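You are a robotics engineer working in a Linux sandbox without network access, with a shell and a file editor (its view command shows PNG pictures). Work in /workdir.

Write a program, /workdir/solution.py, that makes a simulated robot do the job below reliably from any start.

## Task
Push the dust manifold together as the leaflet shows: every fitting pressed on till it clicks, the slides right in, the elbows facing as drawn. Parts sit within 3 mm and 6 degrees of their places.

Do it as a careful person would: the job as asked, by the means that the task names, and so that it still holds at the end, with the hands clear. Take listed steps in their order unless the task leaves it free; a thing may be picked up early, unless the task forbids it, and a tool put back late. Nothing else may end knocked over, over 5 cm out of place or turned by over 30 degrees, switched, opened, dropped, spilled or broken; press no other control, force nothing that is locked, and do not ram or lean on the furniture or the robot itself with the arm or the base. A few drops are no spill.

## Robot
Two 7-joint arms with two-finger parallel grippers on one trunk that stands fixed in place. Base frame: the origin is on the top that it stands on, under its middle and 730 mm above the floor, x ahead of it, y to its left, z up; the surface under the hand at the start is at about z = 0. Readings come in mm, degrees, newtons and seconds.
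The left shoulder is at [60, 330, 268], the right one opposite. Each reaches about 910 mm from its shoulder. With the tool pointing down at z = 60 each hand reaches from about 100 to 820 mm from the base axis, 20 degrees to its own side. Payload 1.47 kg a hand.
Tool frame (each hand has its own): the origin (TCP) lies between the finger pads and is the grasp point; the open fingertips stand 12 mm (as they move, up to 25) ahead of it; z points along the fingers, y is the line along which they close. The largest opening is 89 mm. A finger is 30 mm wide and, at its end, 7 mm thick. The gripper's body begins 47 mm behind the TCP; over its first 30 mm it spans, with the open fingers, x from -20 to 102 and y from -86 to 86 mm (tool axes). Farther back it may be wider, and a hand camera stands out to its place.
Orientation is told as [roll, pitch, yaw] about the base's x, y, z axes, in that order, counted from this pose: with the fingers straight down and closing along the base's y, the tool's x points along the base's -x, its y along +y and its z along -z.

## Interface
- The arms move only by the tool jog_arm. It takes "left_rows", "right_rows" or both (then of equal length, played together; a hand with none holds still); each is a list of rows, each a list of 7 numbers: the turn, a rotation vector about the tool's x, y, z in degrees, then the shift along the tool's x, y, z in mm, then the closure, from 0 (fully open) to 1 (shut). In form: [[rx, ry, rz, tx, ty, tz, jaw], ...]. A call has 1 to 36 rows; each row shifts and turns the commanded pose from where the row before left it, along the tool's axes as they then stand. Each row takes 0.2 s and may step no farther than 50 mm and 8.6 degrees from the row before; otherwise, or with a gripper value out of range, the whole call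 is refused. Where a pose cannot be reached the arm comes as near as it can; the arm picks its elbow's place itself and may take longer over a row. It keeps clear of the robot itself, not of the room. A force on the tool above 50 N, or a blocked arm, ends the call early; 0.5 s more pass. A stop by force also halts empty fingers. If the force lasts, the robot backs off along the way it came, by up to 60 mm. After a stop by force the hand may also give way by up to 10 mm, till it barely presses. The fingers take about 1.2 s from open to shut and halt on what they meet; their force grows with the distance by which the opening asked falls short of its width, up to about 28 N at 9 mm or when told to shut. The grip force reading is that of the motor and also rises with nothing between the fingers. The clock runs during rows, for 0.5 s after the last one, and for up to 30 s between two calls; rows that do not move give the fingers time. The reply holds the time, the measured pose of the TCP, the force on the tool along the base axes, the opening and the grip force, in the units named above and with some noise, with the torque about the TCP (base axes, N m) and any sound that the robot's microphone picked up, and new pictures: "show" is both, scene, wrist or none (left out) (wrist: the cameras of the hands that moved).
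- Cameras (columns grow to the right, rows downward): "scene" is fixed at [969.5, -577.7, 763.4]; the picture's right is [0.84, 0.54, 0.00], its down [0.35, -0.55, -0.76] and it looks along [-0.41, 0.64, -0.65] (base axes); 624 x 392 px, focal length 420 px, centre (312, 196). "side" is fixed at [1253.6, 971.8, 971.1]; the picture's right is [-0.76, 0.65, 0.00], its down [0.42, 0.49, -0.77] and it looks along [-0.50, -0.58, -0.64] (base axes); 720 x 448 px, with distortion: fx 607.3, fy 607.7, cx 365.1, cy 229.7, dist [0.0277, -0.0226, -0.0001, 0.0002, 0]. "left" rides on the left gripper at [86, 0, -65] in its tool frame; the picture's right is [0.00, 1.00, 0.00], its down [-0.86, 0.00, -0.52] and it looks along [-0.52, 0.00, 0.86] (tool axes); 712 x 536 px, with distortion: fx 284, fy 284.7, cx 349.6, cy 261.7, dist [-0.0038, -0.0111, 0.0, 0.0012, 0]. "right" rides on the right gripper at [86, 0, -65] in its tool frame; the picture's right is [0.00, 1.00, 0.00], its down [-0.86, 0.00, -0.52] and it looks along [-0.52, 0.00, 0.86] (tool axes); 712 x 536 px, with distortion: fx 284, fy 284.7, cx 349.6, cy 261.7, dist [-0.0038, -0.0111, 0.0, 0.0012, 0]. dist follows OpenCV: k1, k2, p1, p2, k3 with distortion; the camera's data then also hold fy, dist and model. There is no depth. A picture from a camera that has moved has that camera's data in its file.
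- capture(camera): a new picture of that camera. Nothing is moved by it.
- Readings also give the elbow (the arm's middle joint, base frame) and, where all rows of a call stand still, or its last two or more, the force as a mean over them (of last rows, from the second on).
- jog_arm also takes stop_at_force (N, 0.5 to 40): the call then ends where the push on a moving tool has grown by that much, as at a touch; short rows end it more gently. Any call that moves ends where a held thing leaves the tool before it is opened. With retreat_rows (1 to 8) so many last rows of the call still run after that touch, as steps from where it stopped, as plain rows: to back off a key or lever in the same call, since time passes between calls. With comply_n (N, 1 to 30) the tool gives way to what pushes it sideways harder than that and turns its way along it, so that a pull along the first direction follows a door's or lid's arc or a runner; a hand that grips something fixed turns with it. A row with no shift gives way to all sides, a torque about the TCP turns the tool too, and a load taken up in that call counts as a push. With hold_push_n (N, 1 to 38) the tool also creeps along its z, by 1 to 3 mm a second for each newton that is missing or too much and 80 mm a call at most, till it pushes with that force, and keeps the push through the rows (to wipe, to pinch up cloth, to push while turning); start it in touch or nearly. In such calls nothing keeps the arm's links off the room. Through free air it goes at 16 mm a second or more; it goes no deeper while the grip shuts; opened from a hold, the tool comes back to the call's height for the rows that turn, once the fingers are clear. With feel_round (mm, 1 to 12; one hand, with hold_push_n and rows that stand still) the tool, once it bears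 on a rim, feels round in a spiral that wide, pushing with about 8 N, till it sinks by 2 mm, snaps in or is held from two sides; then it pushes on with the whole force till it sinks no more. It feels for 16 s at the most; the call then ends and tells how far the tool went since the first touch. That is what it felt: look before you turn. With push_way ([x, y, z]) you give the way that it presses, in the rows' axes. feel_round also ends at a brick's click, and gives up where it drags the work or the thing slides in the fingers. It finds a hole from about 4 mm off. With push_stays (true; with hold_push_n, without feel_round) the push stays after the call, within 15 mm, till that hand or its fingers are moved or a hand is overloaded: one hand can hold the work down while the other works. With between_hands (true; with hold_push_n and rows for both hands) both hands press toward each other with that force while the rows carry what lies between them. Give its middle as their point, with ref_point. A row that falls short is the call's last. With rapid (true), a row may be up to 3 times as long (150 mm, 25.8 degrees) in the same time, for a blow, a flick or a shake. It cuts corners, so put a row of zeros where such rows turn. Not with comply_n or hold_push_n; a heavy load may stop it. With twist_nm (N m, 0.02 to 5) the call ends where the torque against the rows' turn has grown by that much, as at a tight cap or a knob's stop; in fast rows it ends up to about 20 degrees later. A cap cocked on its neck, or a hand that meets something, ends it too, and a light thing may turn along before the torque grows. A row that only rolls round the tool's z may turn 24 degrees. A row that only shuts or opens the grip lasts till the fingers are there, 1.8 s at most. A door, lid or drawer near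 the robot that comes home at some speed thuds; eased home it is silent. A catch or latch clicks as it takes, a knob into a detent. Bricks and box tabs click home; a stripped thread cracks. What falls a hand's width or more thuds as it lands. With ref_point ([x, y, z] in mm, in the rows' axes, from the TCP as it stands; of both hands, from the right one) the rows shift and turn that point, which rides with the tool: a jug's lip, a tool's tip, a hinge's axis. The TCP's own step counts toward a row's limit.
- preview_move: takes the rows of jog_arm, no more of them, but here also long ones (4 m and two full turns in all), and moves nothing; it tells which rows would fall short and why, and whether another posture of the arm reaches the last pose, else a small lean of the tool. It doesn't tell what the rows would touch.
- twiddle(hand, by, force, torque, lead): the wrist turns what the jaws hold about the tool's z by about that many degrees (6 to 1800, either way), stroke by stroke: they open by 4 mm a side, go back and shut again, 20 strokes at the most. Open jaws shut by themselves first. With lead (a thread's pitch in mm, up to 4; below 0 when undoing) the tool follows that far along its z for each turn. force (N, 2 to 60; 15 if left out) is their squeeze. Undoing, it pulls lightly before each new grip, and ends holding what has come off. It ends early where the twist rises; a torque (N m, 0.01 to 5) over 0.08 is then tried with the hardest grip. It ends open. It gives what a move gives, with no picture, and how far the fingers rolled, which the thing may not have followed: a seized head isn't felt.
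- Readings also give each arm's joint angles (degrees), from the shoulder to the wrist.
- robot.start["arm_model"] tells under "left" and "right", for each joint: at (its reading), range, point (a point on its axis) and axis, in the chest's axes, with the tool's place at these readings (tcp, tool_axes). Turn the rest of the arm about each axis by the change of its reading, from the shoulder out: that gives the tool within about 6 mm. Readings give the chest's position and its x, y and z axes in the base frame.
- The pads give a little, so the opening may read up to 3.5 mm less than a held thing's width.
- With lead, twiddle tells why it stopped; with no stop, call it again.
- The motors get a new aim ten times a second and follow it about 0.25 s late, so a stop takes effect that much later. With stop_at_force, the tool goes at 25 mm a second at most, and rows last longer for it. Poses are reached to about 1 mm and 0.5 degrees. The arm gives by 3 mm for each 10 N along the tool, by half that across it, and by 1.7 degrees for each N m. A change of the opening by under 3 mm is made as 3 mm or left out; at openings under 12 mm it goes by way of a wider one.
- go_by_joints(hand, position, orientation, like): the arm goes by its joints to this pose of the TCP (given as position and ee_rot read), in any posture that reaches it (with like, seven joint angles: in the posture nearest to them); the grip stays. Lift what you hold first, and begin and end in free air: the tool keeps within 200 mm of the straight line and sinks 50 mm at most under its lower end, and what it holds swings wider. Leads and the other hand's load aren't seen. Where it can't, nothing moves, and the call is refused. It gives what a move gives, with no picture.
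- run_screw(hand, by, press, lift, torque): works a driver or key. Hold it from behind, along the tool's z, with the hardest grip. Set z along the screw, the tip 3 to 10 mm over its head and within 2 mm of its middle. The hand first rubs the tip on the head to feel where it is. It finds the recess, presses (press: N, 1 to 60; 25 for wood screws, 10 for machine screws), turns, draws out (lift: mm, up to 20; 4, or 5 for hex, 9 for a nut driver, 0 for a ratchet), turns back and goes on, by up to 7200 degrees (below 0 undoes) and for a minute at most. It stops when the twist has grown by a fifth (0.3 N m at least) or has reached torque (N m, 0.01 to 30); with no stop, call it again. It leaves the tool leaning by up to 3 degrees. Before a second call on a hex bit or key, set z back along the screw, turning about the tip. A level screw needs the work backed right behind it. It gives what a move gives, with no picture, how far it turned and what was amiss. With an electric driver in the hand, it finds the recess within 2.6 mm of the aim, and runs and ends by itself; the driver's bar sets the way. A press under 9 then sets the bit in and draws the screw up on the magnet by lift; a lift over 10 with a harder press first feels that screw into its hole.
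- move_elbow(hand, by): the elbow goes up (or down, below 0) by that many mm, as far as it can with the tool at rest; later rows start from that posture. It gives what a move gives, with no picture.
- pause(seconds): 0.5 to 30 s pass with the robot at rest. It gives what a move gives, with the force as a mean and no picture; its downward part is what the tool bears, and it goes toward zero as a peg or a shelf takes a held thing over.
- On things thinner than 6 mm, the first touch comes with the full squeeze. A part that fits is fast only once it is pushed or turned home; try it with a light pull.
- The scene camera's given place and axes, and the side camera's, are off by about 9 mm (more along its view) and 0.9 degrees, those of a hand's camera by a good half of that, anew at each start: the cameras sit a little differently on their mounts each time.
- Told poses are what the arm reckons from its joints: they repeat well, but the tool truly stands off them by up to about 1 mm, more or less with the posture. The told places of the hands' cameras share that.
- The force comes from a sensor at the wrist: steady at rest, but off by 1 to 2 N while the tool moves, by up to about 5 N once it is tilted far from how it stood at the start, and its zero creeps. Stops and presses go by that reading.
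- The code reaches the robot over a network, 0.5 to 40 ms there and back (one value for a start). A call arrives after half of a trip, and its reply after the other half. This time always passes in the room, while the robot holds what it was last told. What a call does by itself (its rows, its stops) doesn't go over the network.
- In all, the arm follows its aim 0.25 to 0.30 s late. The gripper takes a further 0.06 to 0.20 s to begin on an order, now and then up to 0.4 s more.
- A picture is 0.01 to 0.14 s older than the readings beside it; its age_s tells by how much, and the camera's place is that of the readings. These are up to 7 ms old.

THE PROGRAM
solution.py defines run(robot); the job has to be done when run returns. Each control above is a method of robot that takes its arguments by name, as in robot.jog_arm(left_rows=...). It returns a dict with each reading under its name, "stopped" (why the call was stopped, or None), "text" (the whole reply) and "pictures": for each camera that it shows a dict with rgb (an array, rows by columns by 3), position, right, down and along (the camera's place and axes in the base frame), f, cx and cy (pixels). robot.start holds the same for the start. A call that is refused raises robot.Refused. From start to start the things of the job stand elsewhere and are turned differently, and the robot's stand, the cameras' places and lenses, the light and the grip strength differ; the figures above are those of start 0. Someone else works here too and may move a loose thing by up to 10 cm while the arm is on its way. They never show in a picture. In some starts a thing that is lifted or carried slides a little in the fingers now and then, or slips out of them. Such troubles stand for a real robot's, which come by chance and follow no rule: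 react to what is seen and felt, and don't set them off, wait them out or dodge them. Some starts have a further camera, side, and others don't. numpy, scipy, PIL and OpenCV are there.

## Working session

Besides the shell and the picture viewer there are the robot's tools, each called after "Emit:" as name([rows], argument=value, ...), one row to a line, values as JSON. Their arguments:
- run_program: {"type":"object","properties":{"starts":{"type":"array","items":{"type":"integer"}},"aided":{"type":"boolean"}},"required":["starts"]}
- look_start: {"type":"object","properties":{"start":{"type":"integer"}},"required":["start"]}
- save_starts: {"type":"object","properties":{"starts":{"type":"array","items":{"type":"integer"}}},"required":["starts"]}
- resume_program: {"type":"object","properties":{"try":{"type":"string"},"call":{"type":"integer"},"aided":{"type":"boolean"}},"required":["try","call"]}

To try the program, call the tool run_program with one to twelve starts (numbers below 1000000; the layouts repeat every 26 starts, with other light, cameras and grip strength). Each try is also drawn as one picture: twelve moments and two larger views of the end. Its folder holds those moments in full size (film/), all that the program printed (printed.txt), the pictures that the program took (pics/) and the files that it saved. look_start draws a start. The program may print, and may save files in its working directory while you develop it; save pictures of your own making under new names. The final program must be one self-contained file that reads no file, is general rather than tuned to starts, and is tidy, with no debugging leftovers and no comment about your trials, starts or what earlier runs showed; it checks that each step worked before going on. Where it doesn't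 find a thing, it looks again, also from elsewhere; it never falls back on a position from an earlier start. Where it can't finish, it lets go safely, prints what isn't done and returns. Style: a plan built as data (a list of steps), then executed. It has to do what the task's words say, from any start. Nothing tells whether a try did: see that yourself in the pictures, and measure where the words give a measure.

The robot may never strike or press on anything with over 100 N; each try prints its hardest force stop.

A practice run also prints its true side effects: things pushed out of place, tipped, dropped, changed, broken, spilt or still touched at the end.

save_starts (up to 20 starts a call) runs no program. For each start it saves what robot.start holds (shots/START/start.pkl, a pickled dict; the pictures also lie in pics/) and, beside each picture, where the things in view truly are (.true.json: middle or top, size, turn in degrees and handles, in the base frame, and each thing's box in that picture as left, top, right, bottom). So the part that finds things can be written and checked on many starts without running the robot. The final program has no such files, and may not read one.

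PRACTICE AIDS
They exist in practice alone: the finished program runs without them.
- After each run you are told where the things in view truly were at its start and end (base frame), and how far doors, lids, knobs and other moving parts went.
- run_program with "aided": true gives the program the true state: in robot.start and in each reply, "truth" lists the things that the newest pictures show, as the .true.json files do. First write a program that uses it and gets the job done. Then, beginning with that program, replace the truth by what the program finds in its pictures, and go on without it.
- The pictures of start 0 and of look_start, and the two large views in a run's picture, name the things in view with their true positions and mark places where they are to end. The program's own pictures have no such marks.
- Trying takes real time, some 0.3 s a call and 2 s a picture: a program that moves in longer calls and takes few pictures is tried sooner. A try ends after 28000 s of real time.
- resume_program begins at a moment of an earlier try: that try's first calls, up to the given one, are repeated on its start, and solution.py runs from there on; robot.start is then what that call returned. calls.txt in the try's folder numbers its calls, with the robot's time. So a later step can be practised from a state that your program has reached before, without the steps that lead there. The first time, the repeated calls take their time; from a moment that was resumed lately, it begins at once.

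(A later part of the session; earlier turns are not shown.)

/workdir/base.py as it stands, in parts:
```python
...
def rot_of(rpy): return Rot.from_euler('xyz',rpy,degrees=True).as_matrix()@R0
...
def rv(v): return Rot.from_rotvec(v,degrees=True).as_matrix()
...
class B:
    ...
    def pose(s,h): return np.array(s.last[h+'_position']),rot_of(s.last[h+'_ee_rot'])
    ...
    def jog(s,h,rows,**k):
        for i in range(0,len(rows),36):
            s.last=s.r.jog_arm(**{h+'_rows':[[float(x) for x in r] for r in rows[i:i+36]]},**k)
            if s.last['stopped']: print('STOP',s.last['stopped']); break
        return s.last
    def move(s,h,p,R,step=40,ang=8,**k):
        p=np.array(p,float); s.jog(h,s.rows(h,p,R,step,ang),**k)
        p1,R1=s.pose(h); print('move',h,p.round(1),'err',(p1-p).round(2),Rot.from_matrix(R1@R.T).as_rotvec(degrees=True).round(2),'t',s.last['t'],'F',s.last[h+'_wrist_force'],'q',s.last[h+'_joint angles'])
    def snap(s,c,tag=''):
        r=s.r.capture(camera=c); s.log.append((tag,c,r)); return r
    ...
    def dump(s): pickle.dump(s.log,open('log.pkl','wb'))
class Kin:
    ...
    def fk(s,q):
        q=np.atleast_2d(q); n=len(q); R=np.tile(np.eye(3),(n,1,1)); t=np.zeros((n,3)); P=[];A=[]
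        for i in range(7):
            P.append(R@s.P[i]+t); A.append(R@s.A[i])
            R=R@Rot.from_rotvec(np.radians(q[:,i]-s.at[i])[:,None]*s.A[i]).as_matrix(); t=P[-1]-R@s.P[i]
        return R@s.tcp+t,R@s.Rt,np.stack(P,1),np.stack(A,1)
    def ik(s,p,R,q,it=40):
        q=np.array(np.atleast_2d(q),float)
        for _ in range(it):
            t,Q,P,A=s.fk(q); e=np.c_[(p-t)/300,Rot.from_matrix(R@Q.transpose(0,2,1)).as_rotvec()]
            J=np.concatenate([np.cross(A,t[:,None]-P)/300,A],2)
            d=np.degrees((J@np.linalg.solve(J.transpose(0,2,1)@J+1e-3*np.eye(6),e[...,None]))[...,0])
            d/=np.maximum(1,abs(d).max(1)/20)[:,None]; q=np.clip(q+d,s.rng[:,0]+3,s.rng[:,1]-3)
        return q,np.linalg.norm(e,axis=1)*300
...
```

View /workdir/v/a.png

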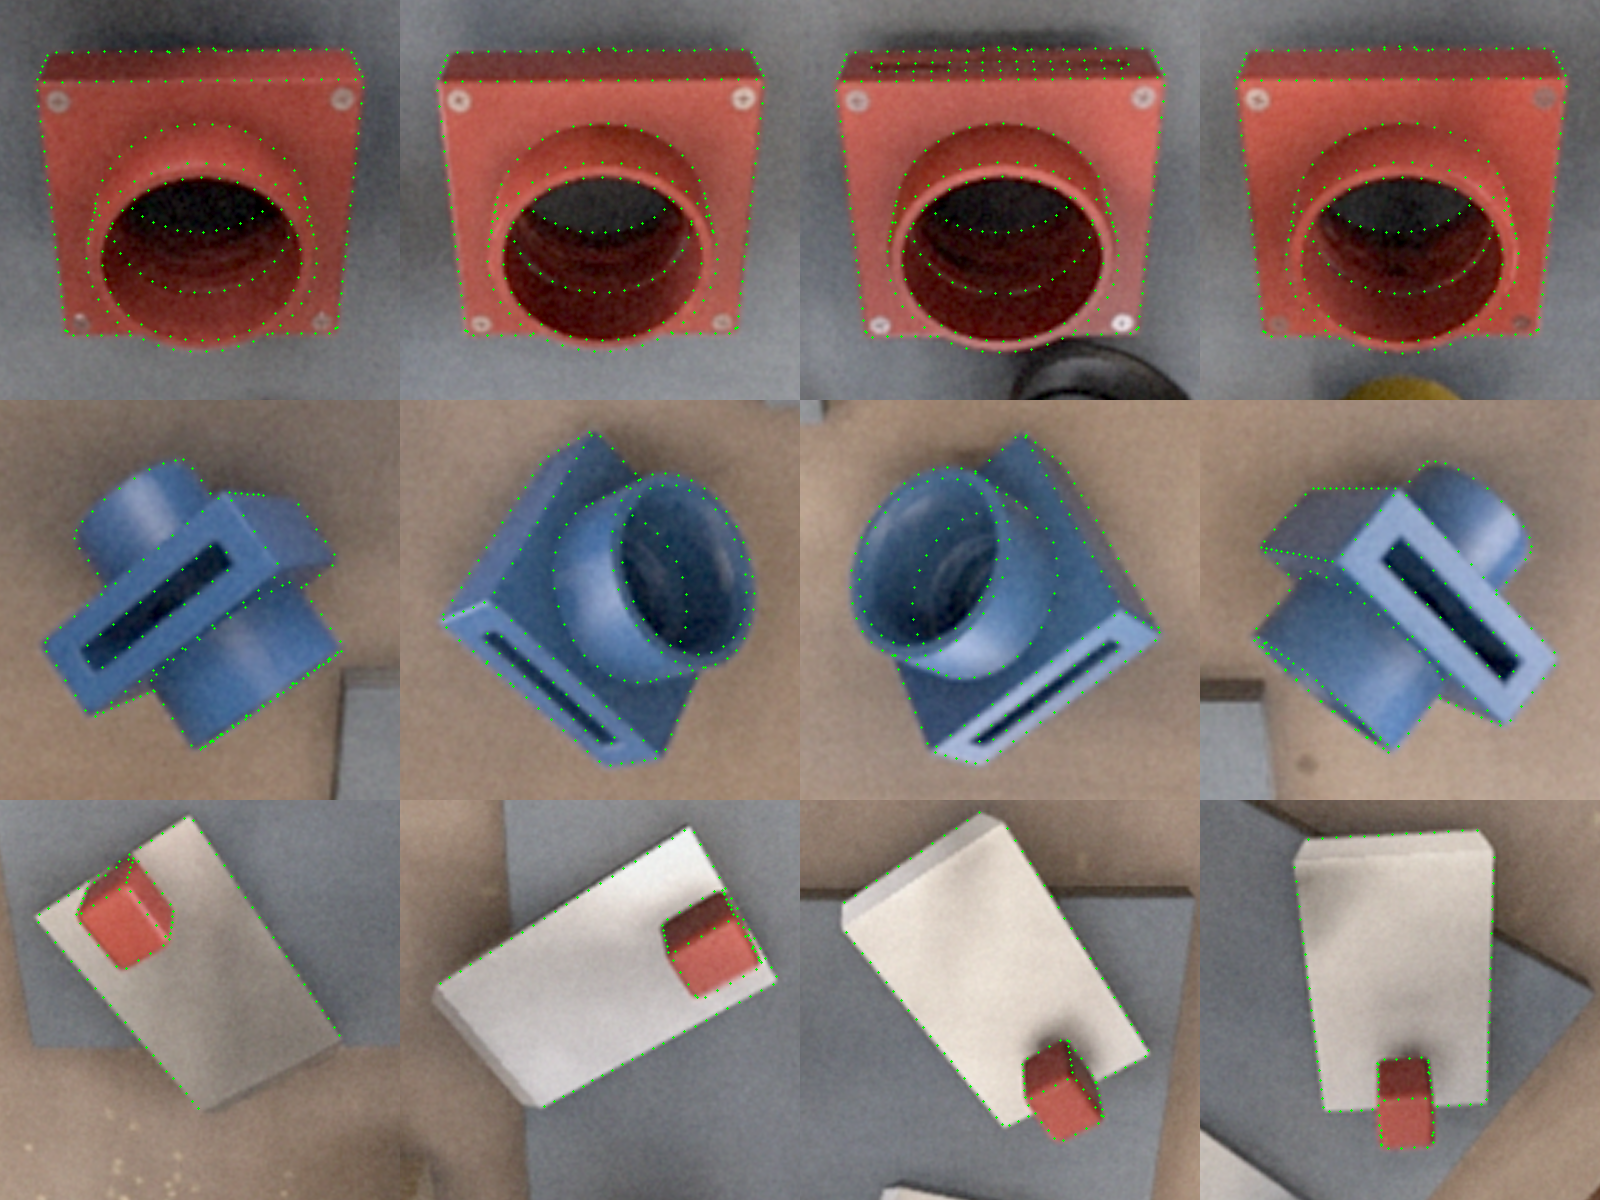

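View /workdir/v/b.png

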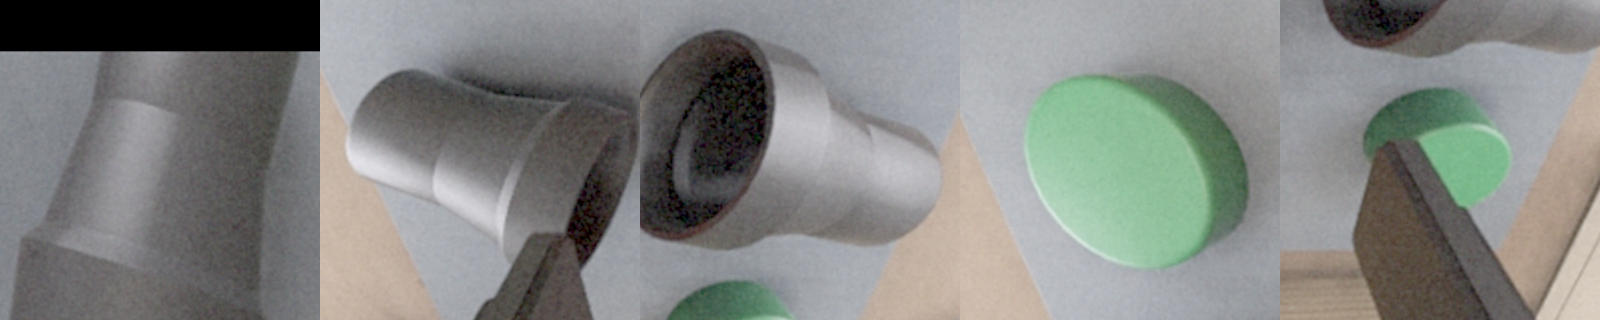

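```bash
cd /workdir
sed -i 's/^R0=/import builtins\n_f=open("log.txt","w") if __name__!="__main__" else None\ndef print(*a): builtins.print(*a,file=_f,flush=True)\nR0=/' base.py
cat > e3.py <<'EOF'
def run(robot):
    b=B(robot); b.yaw={'left':0,'right':0}; h='left'
    K=Kin(robot.start['arm_model'][h],np.array([0,0,268.]))
    def st(tag):
        r=b.last; extra=[l for l in r['text'].split('\n') if not l.startswith(('left_','right_','chest','t:'))]
        print(tag,r[h+'_position'],r[h+'_ee_rot'],'F',r[h+'_wrist_force'],'M',r[h+'_moment'],'w',r[h+'_opening'],r[h+'_finger_force'],'stop',r['stopped'],extra,[k for k in r if not k.startswith(('left_','right_','chest')) and k not in('t','text','stopped','pictures','truth')])
    def go(p,yaw):
        q0=np.array(b.last[h+'_joint angles']); R=rot_of([0,0,yaw]); seeds=np.tile(q0,(3,1)); seeds[:,6]=[-120,0,120]; seeds[:,2]=0; seeds[:,4]=0
        q,e=K.ik(np.array(p,float),R,seeds); q=q[np.argmin(e)]; t0=b.last['t']
        b.last=robot.go_by_joints(hand=h,position=[float(x) for x in p],orientation=[0,0,yaw],like=q.tolist())
        qq=np.array(b.last[h+'_joint angles'])
        print('go',q.round(1),qq,'dt',round(b.last['t']-t0,1),'fk err',(K.fk(qq)[0][0]-b.pose(h)[0]).round(1)); st('go')
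    def grip(j):
        b.jaw[h]=j; b.jog(h,[[0,0,0,0,0,0,j]]); st('grip')
    def rel(d,n=1,**k):
        p,R=b.pose(h); b.jog(h,[[0,0,0,*(R.T@np.array(d)/n),b.jaw[h]]]*n,**k); st('rel'+str(d))
    def mv(p,yaw):
        b.move(h,p,rot_of([0,0,yaw]),step=25)
    def tru(n):
        r=b.snap(h,n); print([t for t in r['truth'] if t['name'] in(n,'dust manifold chamber')])
    C=rv([0,0,92.39]); c=np.array([503.7,277.15,0]); port=lambda x,y,z: c+C@[x,y,z]
    b.move('right',[400,-400,330],rot_of([0,0,0]))
    go([445,35,150],0); grip(.3); mv([445,35,9+5+23],0); grip(1); mv([445,35,150],0); tru('green blanking cap')
    go(port(-50,52,150),0); mv(port(-50,52,63+28+18),0)
    for i in range(14): rel([0,0,-2])
    grip(.3); rel([0,0,80],3); tru('green blanking cap')
    for name,p,r,px,off in (('yellow blast gate',[545,60],16,5,1.5),('red blast gate',[544.5,-24.3],20,-100,0)):
        go([*p,150],-180); grip(.15); mv([*p,9+16+22],-180); grip(1); mv([*p,170],-180); tru(name)
        go(port(px,-42,170),-177.6); mv(port(px+off,-42,63+38+18),-177.6)
        for i in range(14): rel([0,0,-2])
        grip(.15); rel([0,0,80],3); tru(name)
    k=np.array([658.8,79.5,0])+rv([0,0,32.6])@[0,-37+6,0]; yaw=32.6-90-180
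    go(k+[0,0,150],yaw); grip(.6); mv(k+[0,0,9+7+25],yaw); grip(1); mv(k+[0,0,170],yaw); tru('red gate slide')
    go(port(-100,-42-28-68-5,170),-177.6); mv(port(-100,-42-28-68-5,63+19.8+32),-177.6); tru('red gate slide')
    for i in range(22): rel(C@[0,3 if i<4 or i>8 else 6,0]*(.67 if i>11 else 1))
    tru('red gate slide'); grip(.6); rel([0,0,80],3); tru('red gate slide')
    b.dump()
EOF
cat base.py e3.py > solution.py
```

```text
(no output)
```

Emit:
run_program(starts=[21], aided=true)

```text
start 21: the program ran to its end; ended at 117 s after 111 calls; force stops 0; side effects: none; picture: runs/007_start21/film.png
truly, at the start (base frame, mm): dust manifold chamber middle [503.0, 278.0, 39.0], turned 92.0 degrees; red gate slide middle [659.0, 79.0, 20.0], turned 33.0 degrees; yellow gate slide middle [564.0, -170.0, 17.0], turned 160.0 degrees; blue gate slide middle [650.0, -7.0, 20.0], turned 74.0 degrees; red blast gate middle [545.0, -25.0, 31.0], turned 90.0 degrees; large riser pipe middle [567.0, 528.0, 31.0], turned 10.0 degrees; large pipe elbow middle [474.0, 692.0, 29.0], turned -117.0 degrees; yellow blast gate middle [545.0, 60.0, 31.0], turned 90.0 degrees; medium riser pipe middle [390.0, 545.0, 23.0], turned 109.0 degrees; medium pipe elbow middle [638.0, 555.0, 26.0], turned -68.0 degrees; blue blast gate middle [367.0, -180.0, 21.0], turned 131.0 degrees; small riser pipe middle [584.0, 829.0, 15.0], turned 64.0 degrees; small pipe elbow middle [690.0, 702.0, 23.0], turned -120.0 degrees; green blanking cap middle [445.0, 35.0, 19.0], turned 90.0 degrees; vacuum hose adaptor middle [456.0, -41.0, 31.0], turned 163.0 degrees; manifold leaflet middle [252.0, 243.0, 133.0], turned 95.0 degrees
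truly, at the end (base frame, mm): dust manifold chamber middle [498.0, 277.0, 39.0], turned 90.0 degrees; red gate slide middle [552.0, 177.0, 94.0], turned 91.0 degrees; yellow gate slide middle [564.0, -170.0, 17.0], turned 160.0 degrees; blue gate slide middle [650.0, -7.0, 20.0], turned 74.0 degrees; red blast gate middle [539.0, 177.0, 86.0], turned 91.0 degrees; large riser pipe middle [567.0, 528.0, 31.0], turned 10.0 degrees; large pipe elbow middle [474.0, 692.0, 29.0], turned -117.0 degrees; yellow blast gate middle [540.0, 282.0, 86.0], turned 91.0 degrees; medium riser pipe middle [390.0, 545.0, 23.0], turned 109.0 degrees; medium pipe elbow middle [638.0, 555.0, 26.0], turned -68.0 degrees; blue blast gate middle [367.0, -180.0, 21.0], turned 131.0 degrees; small riser pipe middle [584.0, 829.0, 15.0], turned 64.0 degrees; small pipe elbow middle [690.0, 702.0, 23.0], turned -120.0 degrees; green blanking cap middle [446.0, 227.0, 73.0], turned 88.0 degrees; vacuum hose adaptor middle [456.0, -44.0, 32.0], turned -163.0 degrees; blast gate board middle [550.0, -25.0, 5.0], turned 90.0 degrees
```

```bash
cd /workdir; d=$(ls -d runs/*|tail -1); grep -v '^move' $d/log.txt | cut -c1-330 | sed "s/'right joints allow[^']*'//; s/'left joints allow[^']*'//"| head -130
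```

```text
go [  -1.5   10.6   40.4  120.5   -8.7   51.7 -136.2] [  -1.    10.5   40.   120.5   -8.8   51.9 -135.8] dt 6.5 fk err [-0.2  0.3 -0.5]
go [444.5, 34.9, 150.3] [0.2, -0.1, 0.2] F [0.1, 0.2, 0.1] M [-0.02, 0.02, 0.01] w 88.8 0.1 stop None [] []
grip [444.5, 34.9, 150.2] [0.2, 0.0, 0.2] F [0.0, 0.2, 0.2] M [-0.03, 0.0, 0.0] w 62.0 0.0 stop None ["left joints allow a turn about the tool's z of: [40.0, -310.0]"] ["left joints allow a turn about the tool's z of"]
grip [445.2, 35.0, 36.7] [-0.3, 0.1, -0.3] F [-0.1, 0.1, 0.1] M [-0.02, 0.0, 0.0] w 42.2 27.1 stop None ["left joints allow a turn about the tool's z of: [70.0, -360.0]"] ["left joints allow a turn about the tool's z of"]
[{'name': 'dust manifold chamber', 'centre': [503.0, 278.0, 39.0], 'size': [300.0, 180.0, 77.0], 'yaw': 92.0, 'tilt': 0, 'foot_top_z': [0.0, 77.0]}, {'name': 'green blanking cap', 'centre': [445.0, 34.0, 132.0], 'size': [43.0, 43.0, 20.0], 'yaw': 91.0, 'tilt': 1, 'foot_top_z': [122.0, 143.0]}]
go [   5.    -5.8    9.8  137.     1.3   48.7 -166.1] [   4.4   -5.7   10.5  136.9    1.3   48.8 -165.9] dt 2.2 fk err [-0.  -0.5  0.3]
go [453.9, 225.1, 149.7] [0.1, 0.1, 0.2] F [0.1, 0.3, -0.1] M [-0.05, 0.02, 0.0] w 42.2 28.0 stop None [] []
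rel[0, 0, -2] [453.5, 225.3, 107.0] [0.1, 0.0, -0.3] F [0.0, 0.1, -0.1] M [-0.01, 0.0, 0.01] w 42.2 27.7 stop None ["left joints allow a turn about the tool's z of: [10.0, -340.0]"] ["left joints allow a turn about the tool's z of"]
rel[0, 0, -2] [453.5, 225.4, 105.8] [0.1, 0.0, -0.3] F [0.0, 0.1, -0.2] M [-0.01, 0.01, 0.01] w 42.2 27.5 stop None ["left joints allow a turn about the tool's z of: [10.0, -340.0]"] ["left joints allow a turn about the tool's z of"]
rel[0, 0, -2] [454.0, 225.4, 103.6] [0.1, 0.0, -0.3] F [-0.6, 0.3, 0.8] M [0.04, 0.04, 0.01] w 42.2 27.6 stop None ["left joints allow a turn about the tool's z of: [10.0, -340.0]"] ["left joints allow a turn about the tool's z of"]
rel[0, 0, -2] [453.6, 225.7, 102.3] [0.2, 0.2, -0.2] F [-1.7, 0.9, 2.7] M [0.1, 0.16, 0.02] w 42.2 27.3 stop None ["left joints allow a turn about the tool's z of: [10.0, -340.0]"] ["left joints allow a turn about the tool's z of"]
rel[0, 0, -2] [453.0, 226.2, 99.2] [0.1, 0.2, -0.2] F [-2.4, 1.9, 0.9] M [0.04, 0.0, 0.02] w 42.2 27.7 stop None ["left joints allow a turn about the tool's z of: [10.0, -340.0]"] ["left joints allow a turn about the tool's z of"]
rel[0, 0, -2] [453.0, 226.1, 97.5] [0.0, 0.0, -0.1] F [-2.5, 1.9, 0.9] M [0.02, 0.05, 0.01] w 42.2 27.4 stop None ["left joints allow a turn about the tool's z of: [10.0, -340.0]"] ["left joints allow a turn about the tool's z of"]
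rel[0, 0, -2] [452.8, 225.9, 95.4] [0.0, 0.0, -0.1] F [-2.4, 1.3, 0.9] M [0.09, 0.05, 0.02] w 42.2 27.6 stop None ["left joints allow a turn about the tool's z of: [10.0, -340.0]"] ["left joints allow a turn about the tool's z of"]
rel[0, 0, -2] [452.9, 226.0, 92.8] [0.1, 0.2, -0.1] F [-3.0, 2.7, 0.4] M [0.04, 0.14, 0.01] w 42.2 27.6 stop None ["left joints allow a turn about the tool's z of: [10.0, -340.0]"] ["left joints allow a turn about the tool's z of"]
rel[0, 0, -2] [452.9, 226.1, 92.5] [0.0, 0.1, -0.1] F [-5.1, 3.4, 4.3] M [0.0, 0.14, 0.02] w 42.2 27.2 stop None ["left joints allow a turn about the tool's z of: [10.0, -340.0]"] ["left joints allow a turn about the tool's z of"]
rel[0, 0, -2] [452.9, 226.1, 92.3] [0.0, 0.0, -0.1] F [-6.4, 2.8, 8.1] M [0.02, 0.11, 0.03] w 42.2 27.6 stop None ["left joints allow a turn about the tool's z of: [10.0, -340.0]"] ["left joints allow a turn about the tool's z of"]
rel[0, 0, -2] [452.8, 226.3, 91.7] [0.0, 0.1, 0.0] F [-9.1, 6.1, 13.1] M [-0.01, 0.15, 0.04] w 42.2 27.1 stop None ["left joints allow a turn about the tool's z of: [10.0, -340.0]", 'heard: snap'] ["left joints allow a turn about the tool's z of", 'heard']
rel[0, 0, -2] [452.4, 226.5, 91.2] [0.0, 0.1, 0.0] F [-11.8, 4.7, 17.1] M [0.07, 0.28, 0.09] w 42.2 27.0 stop None ["left joints allow a turn about the tool's z of: [10.0, -340.0]"] ["left joints allow a turn about the tool's z of"]
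rel[0, 0, -2] [452.4, 226.4, 90.9] [0.1, 0.1, 0.0] F [-12.7, 4.6, 18.4] M [0.14, 0.23, 0.05] w 42.2 28.5 stop None ["left joints allow a turn about the tool's z of: [10.0, -340.0]"] ["left joints allow a turn about the tool's z of"]
rel[0, 0, -2] [453.4, 226.5, 89.4] [0.2, -0.1, 0.0] F [-11.3, 6.7, 19.0] M [0.12, 0.2, 0.03] w 42.2 27.6 stop None ["left joints allow a turn about the tool's z of: [10.0, -340.0]"] ["left joints allow a turn about the tool's z of"]
grip [453.3, 226.6, 89.3] [0.2, -0.1, 0.0] F [0.0, -0.1, 0.0] M [0.02, 0.01, 0.01] w 62.4 0.0 stop None ["left joints allow a turn about the tool's z of: [10.0, -340.0]"] ["left joints allow a turn about the tool's z of"]
rel[0, 0, 80] [452.8, 225.1, 161.0] [0.1, -0.2, 0.0] F [-0.2, 0.3, -0.2] M [-0.04, -0.02, 0.0] w 62.4 0.0 stop None ["left joints allow a turn about the tool's z of: [10.0, -360.0]"] ["left joints allow a turn about the tool's z of"]
[{'name': 'dust manifold chamber', 'centre': [503.0, 277.0, 39.0], 'size': [300.0, 180.0, 77.0], 'yaw': 92.0, 'tilt': 0, 'foot_top_z': [0.0, 77.0]}, {'name': 'green blanking cap', 'centre': [452.0, 226.0, 73.0], 'size': [43.0, 43.0, 20.0], 'yaw': 90.0, 'tilt': 0, 'foot_top_z': [63.0, 83.0]}]
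go [ 17.2  21.   13.5 103.5  -5.8  56.2  33. ] [ 19.4  20.8  11.  103.4  -4.8  56.3  32.2] dt 4.7 fk err [ 0.1 -0.1  0.3]
go [544.7, 60.2, 150.3] [-0.1, -0.1, 179.8] F [-0.1, -0.1, 0.1] M [0.01, -0.01, 0.01] w 62.4 0.1 stop None [] []
grip [544.7, 60.2, 150.3] [-0.1, -0.1, 179.8] F [-0.1, 0.1, 0.1] M [-0.01, -0.02, 0.0] w 75.6 0.1 stop None ["left joints allow a turn about the tool's z of: [240.0, -150.0]"] ["left joints allow a turn about the tool's z of"]
grip [545.2, 59.6, 46.4] [0.0, 0.1, -179.6] F [-0.1, 0.1, 0.1] M [-0.01, -0.01, 0.0] w 47.9 27.2 stop None ["left joints allow a turn about the tool's z of: [240.0, -180.0]"] ["left joints allow a turn about the tool's z of"]
[{'name': 'dust manifold chamber', 'centre': [503.0, 277.0, 39.0], 'size': [300.0, 180.0, 77.0], 'yaw': 92.0, 'tilt': 0, 'foot_top_z': [0.0, 77.0]}, {'name': 'yellow blast gate', 'centre': [545.0, 60.0, 155.0], 'size': [48.0, 48.0, 43.0], 'yaw': 90.0, 'tilt': 0, 'foot_top_z': [133.0, 176.0]}]
go [ 11.6   7.   -6.4 118.5   1.   54.5   7.1] [ 11.4   7.1  -6.  118.5   1.   54.5   7.2] dt 2.1 fk err [-0.2 -0.  -0.3]
go [545.5, 282.3, 169.6] [0.0, 0.0, -177.6] F [0.0, 0.2, 0.0] M [-0.03, 0.0, 0.0] w 47.9 27.5 stop None [] []
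rel[0, 0, -2] [545.6, 286.8, 117.7] [0.0, 0.0, -177.6] F [0.1, -0.1, -0.6] M [0.02, 0.01, 0.0] w 47.9 27.3 stop None ["left joints allow a turn about the tool's z of: [190.0, -170.0]"] ["left joints allow a turn about the tool's z of"]
rel[0, 0, -2] [545.6, 286.7, 115.5] [0.0, 0.0, -177.6] F [0.2, 0.0, -0.3] M [0.01, 0.04, 0.0] w 47.9 27.9 stop None ["left joints allow a turn about the tool's z of: [190.0, -170.0]"] ["left joints allow a turn about the tool's z of"]
rel[0, 0, -2] [545.4, 286.9, 113.0] [0.0, 0.0, -177.6] F [0.1, 0.3, -0.2] M [-0.04, 0.02, 0.01] w 47.9 27.9 stop None ["left joints allow a turn about the tool's z of: [190.0, -170.0]"] ["left joints allow a turn about the tool's z of"]
rel[0, 0, -2] [545.3, 286.2, 111.6] [0.1, 0.0, -177.7] F [-0.4, -1.1, 0.5] M [-0.03, 0.03, 0.01] w 47.9 27.8 stop None ["left joints allow a turn about the tool's z of: [190.0, -210.0]"] ["left joints allow a turn about the tool's z of"]
rel[0, 0, -2] [545.0, 285.7, 110.2] [0.2, -0.1, -177.7] F [-1.4, -1.8, 2.0] M [-0.07, 0.13, -0.01] w 47.9 27.4 stop None ["left joints allow a turn about the tool's z of: [190.0, -210.0]"] ["left joints allow a turn about the tool's z of"]
rel[0, 0, -2] [545.0, 285.7, 107.2] [0.1, -0.1, -177.7] F [-1.4, -2.7, 0.4] M [-0.04, 0.05, -0.01] w 47.9 27.4 stop None ["left joints allow a turn about the tool's z of: [190.0, -210.0]"] ["left joints allow a turn about the tool's z of"]
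rel[0, 0, -2] [545.0, 285.7, 105.7] [0.2, -0.2, -177.7] F [-2.2, -2.5, 1.1] M [-0.09, 0.1, -0.01] w 47.9 28.0 stop None ["left joints allow a turn about the tool's z of: [190.0, -210.0]"] ["left joints allow a turn about the tool's z of"]
rel[0, 0, -2] [544.8, 285.8, 104.0] [0.2, -0.1, -177.7] F [-1.8, -2.7, 1.0] M [-0.06, 0.07, -0.01] w 47.9 27.6 stop None ["left joints allow a turn about the tool's z of: [190.0, -210.0]"] ["left joints allow a turn about the tool's z of"]
rel[0, 0, -2] [544.9, 285.3, 101.4] [0.2, -0.1, -177.7] F [-1.3, -2.8, 0.1] M [-0.1, 0.1, 0.0] w 47.9 27.5 stop None ["left joints allow a turn about the tool's z of: [190.0, -210.0]"] ["left joints allow a turn about the tool's z of"]
rel[0, 0, -2] [545.1, 285.2, 101.2] [0.1, -0.1, -177.6] F [-3.4, -2.6, 4.2] M [-0.02, 0.11, 0.01] w 47.9 28.0 stop None ["left joints allow a turn about the tool's z of: [190.0, -210.0]"] ["left joints allow a turn about the tool's z of"]
rel[0, 0, -2] [545.0, 285.2, 101.2] [0.1, 0.0, -177.7] F [-3.0, -3.2, 5.9] M [-0.03, 0.13, 0.0] w 47.9 27.3 stop None ["left joints allow a turn about the tool's z of: [190.0, -210.0]"] ["left joints allow a turn about the tool's z of"]
rel[0, 0, -2] [545.1, 285.2, 101.2] [0.1, 0.0, -177.7] F [-4.8, -3.1, 9.7] M [-0.01, 0.2, 0.0] w 47.9 27.0 stop None ["left joints allow a turn about the tool's z of: [190.0, -210.0]"] ["left joints allow a turn about the tool's z of"]
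rel[0, 0, -2] [545.3, 285.2, 101.1] [0.1, 0.0, -177.7] F [-7.0, -3.0, 13.6] M [0.01, 0.26, 0.0] w 47.9 28.1 stop None ["left joints allow a turn about the tool's z of: [190.0, -210.0]"] ["left joints allow a turn about the tool's z of"]
rel[0, 0, -2] [545.3, 285.1, 101.0] [0.2, 0.0, -177.7] F [-9.5, -2.5, 17.6] M [-0.06, 0.29, -0.03] w 47.9 27.6 stop None ["left joints allow a turn about the tool's z of: [190.0, -210.0]"] ["left joints allow a turn about the tool's z of"]
grip [544.9, 285.1, 101.3] [0.0, 0.0, -177.6] F [0.0, -0.1, 0.1] M [0.03, 0.0, 0.0] w 75.6 0.1 stop None ["left joints allow a turn about the tool's z of: [190.0, -210.0]"] ["left joints allow a turn about the tool's z of"]
rel[0, 0, 80] [544.9, 286.5, 170.9] [0.1, 0.0, -177.6] F [-0.3, 0.2, -0.1] M [-0.03, -0.04, 0.0] w 75.6 0.0 stop None ["left joints allow a turn about the tool's z of: [180.0, -170.0]"] ["left joints allow a turn about the tool's z of"]
[{'name': 'dust manifold chamber', 'centre': [503.0, 277.0, 39.0], 'size': [300.0, 180.0, 77.0], 'yaw': 92.0, 'tilt': 0, 'foot_top_z': [0.0, 77.0]}, {'name': 'yellow blast gate', 'centre': [545.0, 284.0, 86.0], 'size': [48.0, 48.0, 43.0], 'yaw': 92.0, 'tilt': 0, 'foot_top_z': [64.0, 108.0]}]
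go [ 21.   30.3  19.   90.4 -10.8  61.1  42.8] [ 22.   30.4  18.   90.1 -10.6  61.4  42.7] dt 1.5 fk err [ 0.2  0.6 -0.4]
go [543.9, -25.4, 150.1] [-0.4, 0.0, 179.8] F [0.2, 0.4, 0.0] M [-0.05, 0.03, 0.0] w 75.6 0.0 stop None [] []
grip [544.7, -24.5, 150.4] [-0.2, 0.1, 179.8] F [0.2, 0.2, 0.0] M [-0.02, 0.03, 0.0] w 75.6 0.0 stop None ["left joints allow a turn about the tool's z of: [240.0, -140.0]"] ["left joints allow a turn about the tool's z of"]
grip [543.8, -24.2, 46.9] [0.3, 0.0, -179.7] F [-0.1, 0.2, 0.2] M [-0.02, -0.02, 0.0] w 56.1 27.5 stop None ["left joints allow a turn about the tool's z of: [240.0, -170.0]"] ["left joints allow a turn about the tool's z of"]
[{'name': 'dust manifold chamber', 'centre': [503.0, 277.0, 39.0], 'size': [300.0, 180.0, 77.0], 'yaw': 92.0, 'tilt': 0, 'foot_top_z': [0.0, 77.0]}, {'name': 'red blast gate', 'centre': [546.0, -25.0, 153.0], 'size': [56.0, 56.0, 43.0], 'yaw': 90.0, 'tilt': 0, 'foot_top_z': [131.0, 175.0]}]
go [ 38.   12.3 -22.2 112.6   5.6  56.1  15.5] [ 36.4  12.  -20.5 112.7   5.1  56.1  15.6] dt 1.6 fk err [ 0.  -0.   0.1]
go [549.5, 179.1, 170.8] [0.0, 0.0, -177.9] F [0.1, -0.2, -0.2] M [0.04, 0.01, 0.0] w 56.1 27.5 stop None [] []
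rel[0, 0, -2] [550.1, 178.7, 115.7] [0.0, 0.0, -177.4] F [0.2, 0.0, 0.0] M [0.01, 0.03, 0.0] w 56.1 28.0 stop None ["left joints allow a turn about the tool's z of: [200.0, -190.0]"] ["left joints allow a turn about the tool's z of"]
rel[0, 0, -2] [550.3, 178.5, 115.5] [0.1, 0.0, -177.4] F [-0.4, 0.6, 2.0] M [-0.03, 0.09, -0.01] w 56.1 27.6 stop None ["left joints allow a turn about the tool's z of: [200.0, -190.0]"] ["left joints allow a turn about the tool's z of"]
rel[0, 0, -2] [550.5, 178.3, 115.5] [0.1, -0.1, -177.4] F [-0.7, 1.8, 5.7] M [-0.01, 0.2, -0.03] w 56.1 28.2 stop None ["left joints allow a turn about the tool's z of: [200.0, -190.0]"] ["left joints allow a turn about the tool's z of"]
rel[0, 0, -2] [551.1, 178.2, 115.2] [0.2, -0.2, -177.5] F [-2.6, 1.5, 9.1] M [-0.08, 0.31, -0.04] w 56.1 27.6 stop None ["left joints allow a turn about the tool's z of: [200.0, -190.0]"] ["left joints allow a turn about the tool's z of"]
rel[0, 0, -2] [551.1, 178.2, 115.2] [0.2, -0.2, -177.5] F [-2.5, 2.5, 12.1] M [-0.04, 0.44, -0.07] w 56.1 27.1 stop None ["left joints allow a turn about the tool's z of: [200.0, -190.0]"] ["left joints allow a turn about the tool's z of"]
rel[0, 0, -2] [551.3, 178.1, 115.2] [0.2, -0.3, -177.5] F [-4.4, 2.7, 16.2] M [0.03, 0.5, -0.06] w 56.1 27.5 stop None ["left joints allow a turn about the tool's z of: [200.0, -190.0]"] ["left joints allow a turn about the tool's z of"]
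rel[0, 0, -2] [552.0, 177.9, 115.0] [0.0, -0.3, -177.4] F [-5.9, 2.8, 19.1] M [0.16, 0.52, -0.02] w 56.1 27.6 stop None ["left joints allow a turn about the tool's z of: [200.0, -190.0]"] ["left joints allow a turn about the tool's z of"]
rel[0, 0, -2] [552.1, 177.8, 114.7] [-0.1, -0.1, -177.3] F [-5.6, 2.3, 20.4] M [0.23, 0.49, 0.02] w 56.1 27.9 stop None ["left joints allow a turn about the tool's z of: [200.0, -190.0]"] ["left joints allow a turn about the tool's z of"]
rel[0, 0, -2] [552.8, 177.9, 113.8] [-0.1, -0.1, -177.2] F [-5.7, 2.3, 21.9] M [0.29, 0.45, 0.08] w 56.1 28.2 stop None ["left joints allow a turn about the tool's z of: [200.0, -190.0]"] ["left joints allow a turn about the tool's z of"]
rel[0, 0, -2] [553.9, 177.7, 111.9] [-0.1, 0.3, -177.1] F [-2.5, 1.8, 21.4] M [0.36, 0.37, 0.09] w 56.1 27.8 stop None ["left joints allow a turn about the tool's z of: [200.0, -190.0]"] ["left joints allow a turn about the tool's z of"]
rel[0, 0, -2] [554.3, 177.8, 111.4] [-0.2, 0.4, -177.2] F [-2.9, 1.6, 22.8] M [0.36, 0.37, 0.06] w 56.4 27.9 stop None ["left joints allow a turn about the tool's z of: [200.0, -190.0]"] ["left joints allow a turn about the tool's z of"]
rel[0, 0, -2] [555.2, 178.0, 109.4] [-0.2, 0.5, -177.2] F [-2.5, 2.9, 23.3] M [0.37, 0.31, 0.03] w 56.4 27.8 stop None ["left joints allow a turn about the tool's z of: [200.0, -190.0]"] ["left joints allow a turn about the tool's z of"]
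rel[0, 0, -2] [555.9, 178.2, 107.2] [-0.2, 0.5, -177.2] F [-1.7, 2.8, 22.3] M [0.38, 0.3, 0.01] w 56.4 28.0 stop None ["left joints allow a turn about the tool's z of: [200.0, -190.0]"] ["left joints allow a turn about the tool's z of"]
rel[0, 0, -2] [553.2, 179.4, 100.8] [0.1, 0.2, -177.3] F [-7.9, 3.8, 29.3] M [-0.45, -0.21, -0.2] w 56.1 28.1 stop None ["left joints allow a turn about the tool's z of: [200.0, -190.0]"] ["left joints allow a turn about the tool's z of"]
grip [553.2, 180.2, 100.6] [0.1, 0.2, -177.2] F [0.0, 0.0, 0.0] M [0.01, 0.0, 0.0] w 75.2 0.1 stop None ["left joints allow a turn about the tool's z of: [200.0, -190.0]"] ["left joints allow a turn about the tool's z of"]
rel[0, 0, 80] [550.0, 179.1, 170.8] [0.2, 0.2, -177.2] F [0.3, -0.2, 0.4] M [0.04, 0.06, 0.0] w 75.2 0.1 stop None ["left joints allow a turn about the tool's z of: [190.0, -160.0]"] ["left joints allow a turn about the tool's z of"]
[{'name': 'dust manifold chamber', 'centre': [503.0, 277.0, 39.0], 'size': [300.0, 180.0, 77.0], 'yaw': 92.0, 'tilt': 0, 'foot_top_z': [0.0, 77.0]}, {'name': 'red blast gate', 'centre': [548.0, 179.0, 86.0], 'size': [56.0, 56.0, 43.0], 'yaw': 92.0, 'tilt': 0, 'foot_top_z': [64.0, 108.0]}]
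go [ 15.   47.7  16.2  61.4 -12.5  72.4 -27.5] [ 15.2  47.9  15.9  61.  -12.2  72.8 -27.9] dt 1.8 fk err [ 0.2  0.6 -0.2]
go [675.2, 52.9, 149.9] [0.2, -0.1, 122.3] F [-0.5, -0.1, 0.0] M [0.01, -0.07, 0.0] w 75.2 0.0 stop None [] []
grip [675.3, 53.1, 150.0] [0.1, -0.1, 122.4] F [-0.2, 0.2, 0.0] M [-0.01, -0.03, 0.0] w 35.3 0.0 stop None ["left joints allow a turn about the tool's z of: [160.0, -220.0]"] ["left joints allow a turn about the tool's z of"]
grip [676.0, 53.9, 41.1] [0.1, 0.1, 122.9] F [-0.4, 0.0, 0.1] M [0.0, -0.07, 0.0] w 13.9 28.2 stop None ["left joints allow a turn about the tool's z of: [160.0, -220.0]"] ["left joints allow a turn about the tool's z of"]
[{'name': 'dust manifold chamber', 'centre': [503.0, 277.0, 39.0], 'size': [300.0, 180.0, 77.0], 'yaw': 92.0, 'tilt': 0, 'foot_top_z': [0.0, 77.0]}, {'name': 'red gate slide', 'centre': [658.0, 78.0, 148.0], 'size': [44.0, 74.0, 22.0], 'yaw': 32.0, 'tilt': 0, 'foot_top_z': [137.0, 160.0]}]
go [  0.2  30.8  17.8  86.1 -10.   64.7  22.3] [ 0.7 30.6 17.1 86.2 -9.4 64.5 21.8] dt 1.8 fk err [ 0.1 -0.3 -0. ]
go [650.7, 183.4, 170.4] [0.2, 0.1, -177.8] F [0.2, 0.0, 0.5] M [0.0, 0.01, 0.0] w 13.9 27.6 stop None [] []
[{'name': 'dust manifold chamber', 'centre': [503.0, 277.0, 39.0], 'size': [300.0, 180.0, 77.0], 'yaw': 92.0, 'tilt': 0, 'foot_top_z': [0.0, 77.0]}, {'name': 'red gate slide', 'centre': [620.0, 181.0, 94.0], 'size': [44.0, 74.0, 22.0], 'yaw': 92.0, 'tilt': 0, 'foot_top_z': [83.0, 105.0]}]
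rel[-2.99739037 -0.12510382  0.        ] [647.5, 183.5, 114.4] [-0.1, -0.3, -177.4] F [-0.1, 0.2, 0.0] M [-0.02, -0.02, 0.0] w 13.9 27.2 stop None ["left joints allow a turn about the tool's z of: [220.0, -180.0]"] ["left joints allow a turn about the tool's z of"]
rel[-2.99739037 -0.12510382  0.        ] [644.6, 183.1, 114.3] [-0.1, -0.3, -177.4] F [0.1, 0.3, -0.3] M [-0.04, 0.01, 0.0] w 13.9 28.1 stop None ["left joints allow a turn about the tool's z of: [220.0, -190.0]"] ["left joints allow a turn about the tool's z of"]
rel[-2.99739037 -0.12510382  0.        ] [642.1, 182.5, 114.3] [-0.1, -0.3, -177.3] F [0.4, 0.0, 0.1] M [-0.01, 0.04, 0.0] w 13.9 27.3 stop None ["left joints allow a turn about the tool's z of: [220.0, -190.0]"] ["left joints allow a turn about the tool's z of"]
rel[-2.99739037 -0.12510382  0.        ] [639.2, 182.6, 114.9] [-0.1, -0.4, -177.3] F [0.2, 0.0, 1.3] M [-0.02, 0.07, 0.01] w 13.9 28.2 stop None ["left joints allow a turn about the tool's z of: [220.0, -190.0]"] ["left joints allow a turn about the tool's z of"]
rel[-5.99478074 -0.25020764  0.        ] [632.4, 182.6, 115.0] [-0.1, -0.4, -177.3] F [0.4, 0.0, 0.8] M [-0.06, 0.02, 0.02] w 13.9 28.2 stop None ["left joints allow a turn about the tool's z of: [220.0, -190.0]"] ["left joints allow a turn about the tool's z of"]
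rel[-5.99478074 -0.25020764  0.        ] [627.1, 182.1, 115.1] [-0.1, -0.3, -177.3] F [0.5, -0.1, 0.2] M [-0.03, 0.11, 0.01] w 13.9 27.8 stop None ["left joints allow a turn about the tool's z of: [220.0, -190.0]"] ["left joints allow a turn about the tool's z of"]
rel[-5.99478074 -0.25020764  0.        ] [620.9, 182.2, 115.3] [-0.1, -0.4, -177.3] F [0.4, -0.1, 0.5] M [-0.01, 0.05, 0.01] w 13.9 28.0 stop None ["left joints allow a turn about the tool's z of: [220.0, -190.0]"] ["left joints allow a turn about the tool's z of"]
rel[-5.99478074 -0.25020764  0.        ] [614.6, 181.9, 115.6] [-0.1, -0.3, -177.3] F [0.2, 0.0, 0.7] M [-0.07, -0.03, 0.02] w 13.9 28.0 stop None ["left joints allow a turn about the tool's z of: [220.0, -190.0]"] ["left joints allow a turn about the tool's z of"]
rel[-5.99478074 -0.25020764  0.        ] [608.6, 181.8, 115.2] [-0.1, -0.4, -177.3] F [0.4, 0.0, 1.2] M [-0.02, 0.02, 0.01] w 13.9 27.8 stop None ["left joints allow a turn about the tool's z of: [230.0, -160.0]"] ["left joints allow a turn about the tool's z of"]
rel[-2.99739037 -0.12510382  0.        ] [606.0, 181.5, 115.3] [-0.1, -0.3, -177.4] F [1.4, 0.6, 2.3] M [0.0, 0.08, -0.02] w 13.9 27.2 stop None ["left joints allow a turn about the tool's z of: [230.0, -160.0]"] ["left joints allow a turn about the tool's z of"]
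rel[-2.99739037 -0.12510382  0.        ] [603.6, 181.2, 115.1] [-0.1, -0.3, -177.4] F [1.6, 1.1, 2.5] M [-0.01, 0.06, -0.04] w 13.9 28.2 stop None ["left joints allow a turn about the tool's z of: [230.0, -160.0]"] ["left joints allow a turn about the tool's z of"]
rel[-2.99739037 -0.12510382  0.        ] [600.0, 181.1, 115.2] [-0.1, -0.3, -177.4] F [1.6, 0.3, 3.0] M [0.01, 0.05, -0.03] w 13.9 28.8 stop None ["left joints allow a turn about the tool's z of: [230.0, -160.0]"] ["left joints allow a turn about the tool's z of"]
rel[-2.00825155 -0.08381956  0.        ] [598.4, 181.2, 115.2] [-0.1, -0.3, -177.4] F [1.8, 0.9, 2.9] M [0.01, 0.07, -0.04] w 13.9 27.8 stop None ["left joints allow a turn about the tool's z of: [230.0, -160.0]"] ["left joints allow a turn about the tool's z of"]
rel[-2.00825155 -0.08381956  0.        ] [596.3, 181.2, 115.5] [-0.1, -0.3, -177.4] F [1.9, 1.0, 2.5] M [0.0, 0.09, -0.04] w 13.9 27.9 stop None ["left joints allow a turn about the tool's z of: [230.0, -160.0]"] ["left joints allow a turn about the tool's z of"]
rel[-2.00825155 -0.08381956  0.        ] [593.7, 180.8, 115.4] [-0.1, -0.3, -177.4] F [1.9, 1.3, 2.8] M [0.0, 0.08, -0.05] w 13.9 27.4 stop None ["left joints allow a turn about the tool's z of: [230.0, -160.0]"] ["left joints allow a turn about the tool's z of"]
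rel[-2.00825155 -0.08381956  0.        ] [592.5, 180.8, 115.4] [-0.1, -0.3, -177.4] F [2.1, 1.2, 2.8] M [-0.03, 0.06, -0.04] w 13.9 28.1 stop None ["left joints allow a turn about the tool's z of: [230.0, -160.0]"] ["left joints allow a turn about the tool's z of"]
rel[-2.00825155 -0.08381956  0.        ] [591.3, 180.9, 115.5] [-0.1, 0.1, -177.3] F [5.7, 0.8, 2.1] M [-0.01, -0.03, -0.02] w 13.9 28.1 stop None ["left joints allow a turn about the tool's z of: [230.0, -160.0]"] ["left joints allow a turn about the tool's z of"]
rel[-2.00825155 -0.08381956  0.        ] [590.8, 180.7, 116.2] [-0.2, 0.5, -177.3] F [6.6, 1.2, 1.1] M [0.02, -0.23, -0.03] w 13.9 27.5 stop None ["left joints allow a turn about the tool's z of: [230.0, -160.0]"] ["left joints allow a turn about the tool's z of"]
rel[-2.00825155 -0.08381956  0.        ] [588.5, 180.5, 116.5] [-0.2, 0.7, -177.3] F [7.0, -0.2, 0.2] M [-0.05, -0.27, 0.02] w 13.9 27.6 stop None ["left joints allow a turn about the tool's z of: [230.0, -160.0]"] ["left joints allow a turn about the tool's z of"]
rel[-2.00825155 -0.08381956  0.        ] [586.8, 179.8, 116.6] [-0.2, 0.7, -177.3] F [7.3, -0.3, 1.5] M [-0.03, -0.2, 0.02] w 13.9 28.3 stop None ["left joints allow a turn about the tool's z of: [230.0, -160.0]"] ["left joints allow a turn about the tool's z of"]
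rel[-2.00825155 -0.08381956  0.        ] [584.7, 179.5, 116.6] [-0.2, 0.7, -177.3] F [7.2, -0.3, 1.4] M [-0.01, -0.26, 0.02] w 13.9 28.3 stop None ["left joints allow a turn about the tool's z of: [230.0, -160.0]"] ["left joints allow a turn about the tool's z of"]
rel[-2.00825155 -0.08381956  0.        ] [582.7, 179.4, 116.8] [-0.1, 0.8, -177.3] F [6.6, -0.6, 1.9] M [-0.07, -0.25, 0.04] w 13.9 28.0 stop None ["left joints allow a turn about the tool's z of: [230.0, -160.0]"] ["left joints allow a turn about the tool's z of"]
[{'name': 'dust manifold chamber', 'centre': [498.0, 277.0, 39.0], 'size': [300.0, 180.0, 77.0], 'yaw': 90.0, 'tilt': 0, 'foot_top_z': [0.0, 77.0]}, {'name': 'red gate slide', 'centre': [552.0, 177.0, 95.0], 'size': [44.0, 74.0, 22.0], 'yaw': 92.0, 'tilt': 1, 'foot_top_z': [84.0, 107.0]}]
grip [582.4, 178.9, 116.3] [-0.1, 0.7, -177.4] F [0.0, -0.1, -0.2] M [0.01, -0.07, 0.0] w 36.0 0.0 stop None ["left joints allow a turn about the tool's z of: [230.0, -160.0]"] ["left joints allow a turn about the tool's z of"]
rel[0, 0, 80] [580.7, 180.0, 195.1] [-0.2, 0.0, -177.4] F [-0.1, 0.1, -0.4] M [-0.01, -0.01, 0.0] w 36.0 0.1 stop None ["left joints allow a turn about the tool's z of: [230.0, -160.0]"] ["left joints allow a turn about the tool's z of"]
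[{'name': 'dust manifold chamber', 'centre': [498.0, 277.0, 39.0], 'size': [300.0, 180.0, 77.0], 'yaw': 90.0, 'tilt': 0, 'foot_top_z': [0.0, 77.0]}, {'name': 'red gate slide', 'centre': [552.0, 177.0, 94.0], 'size': [44.0, 74.0, 22.0], 'yaw': 91.0, 'tilt': 0, 'foot_top_z': [83.0, 105.0]}]
```

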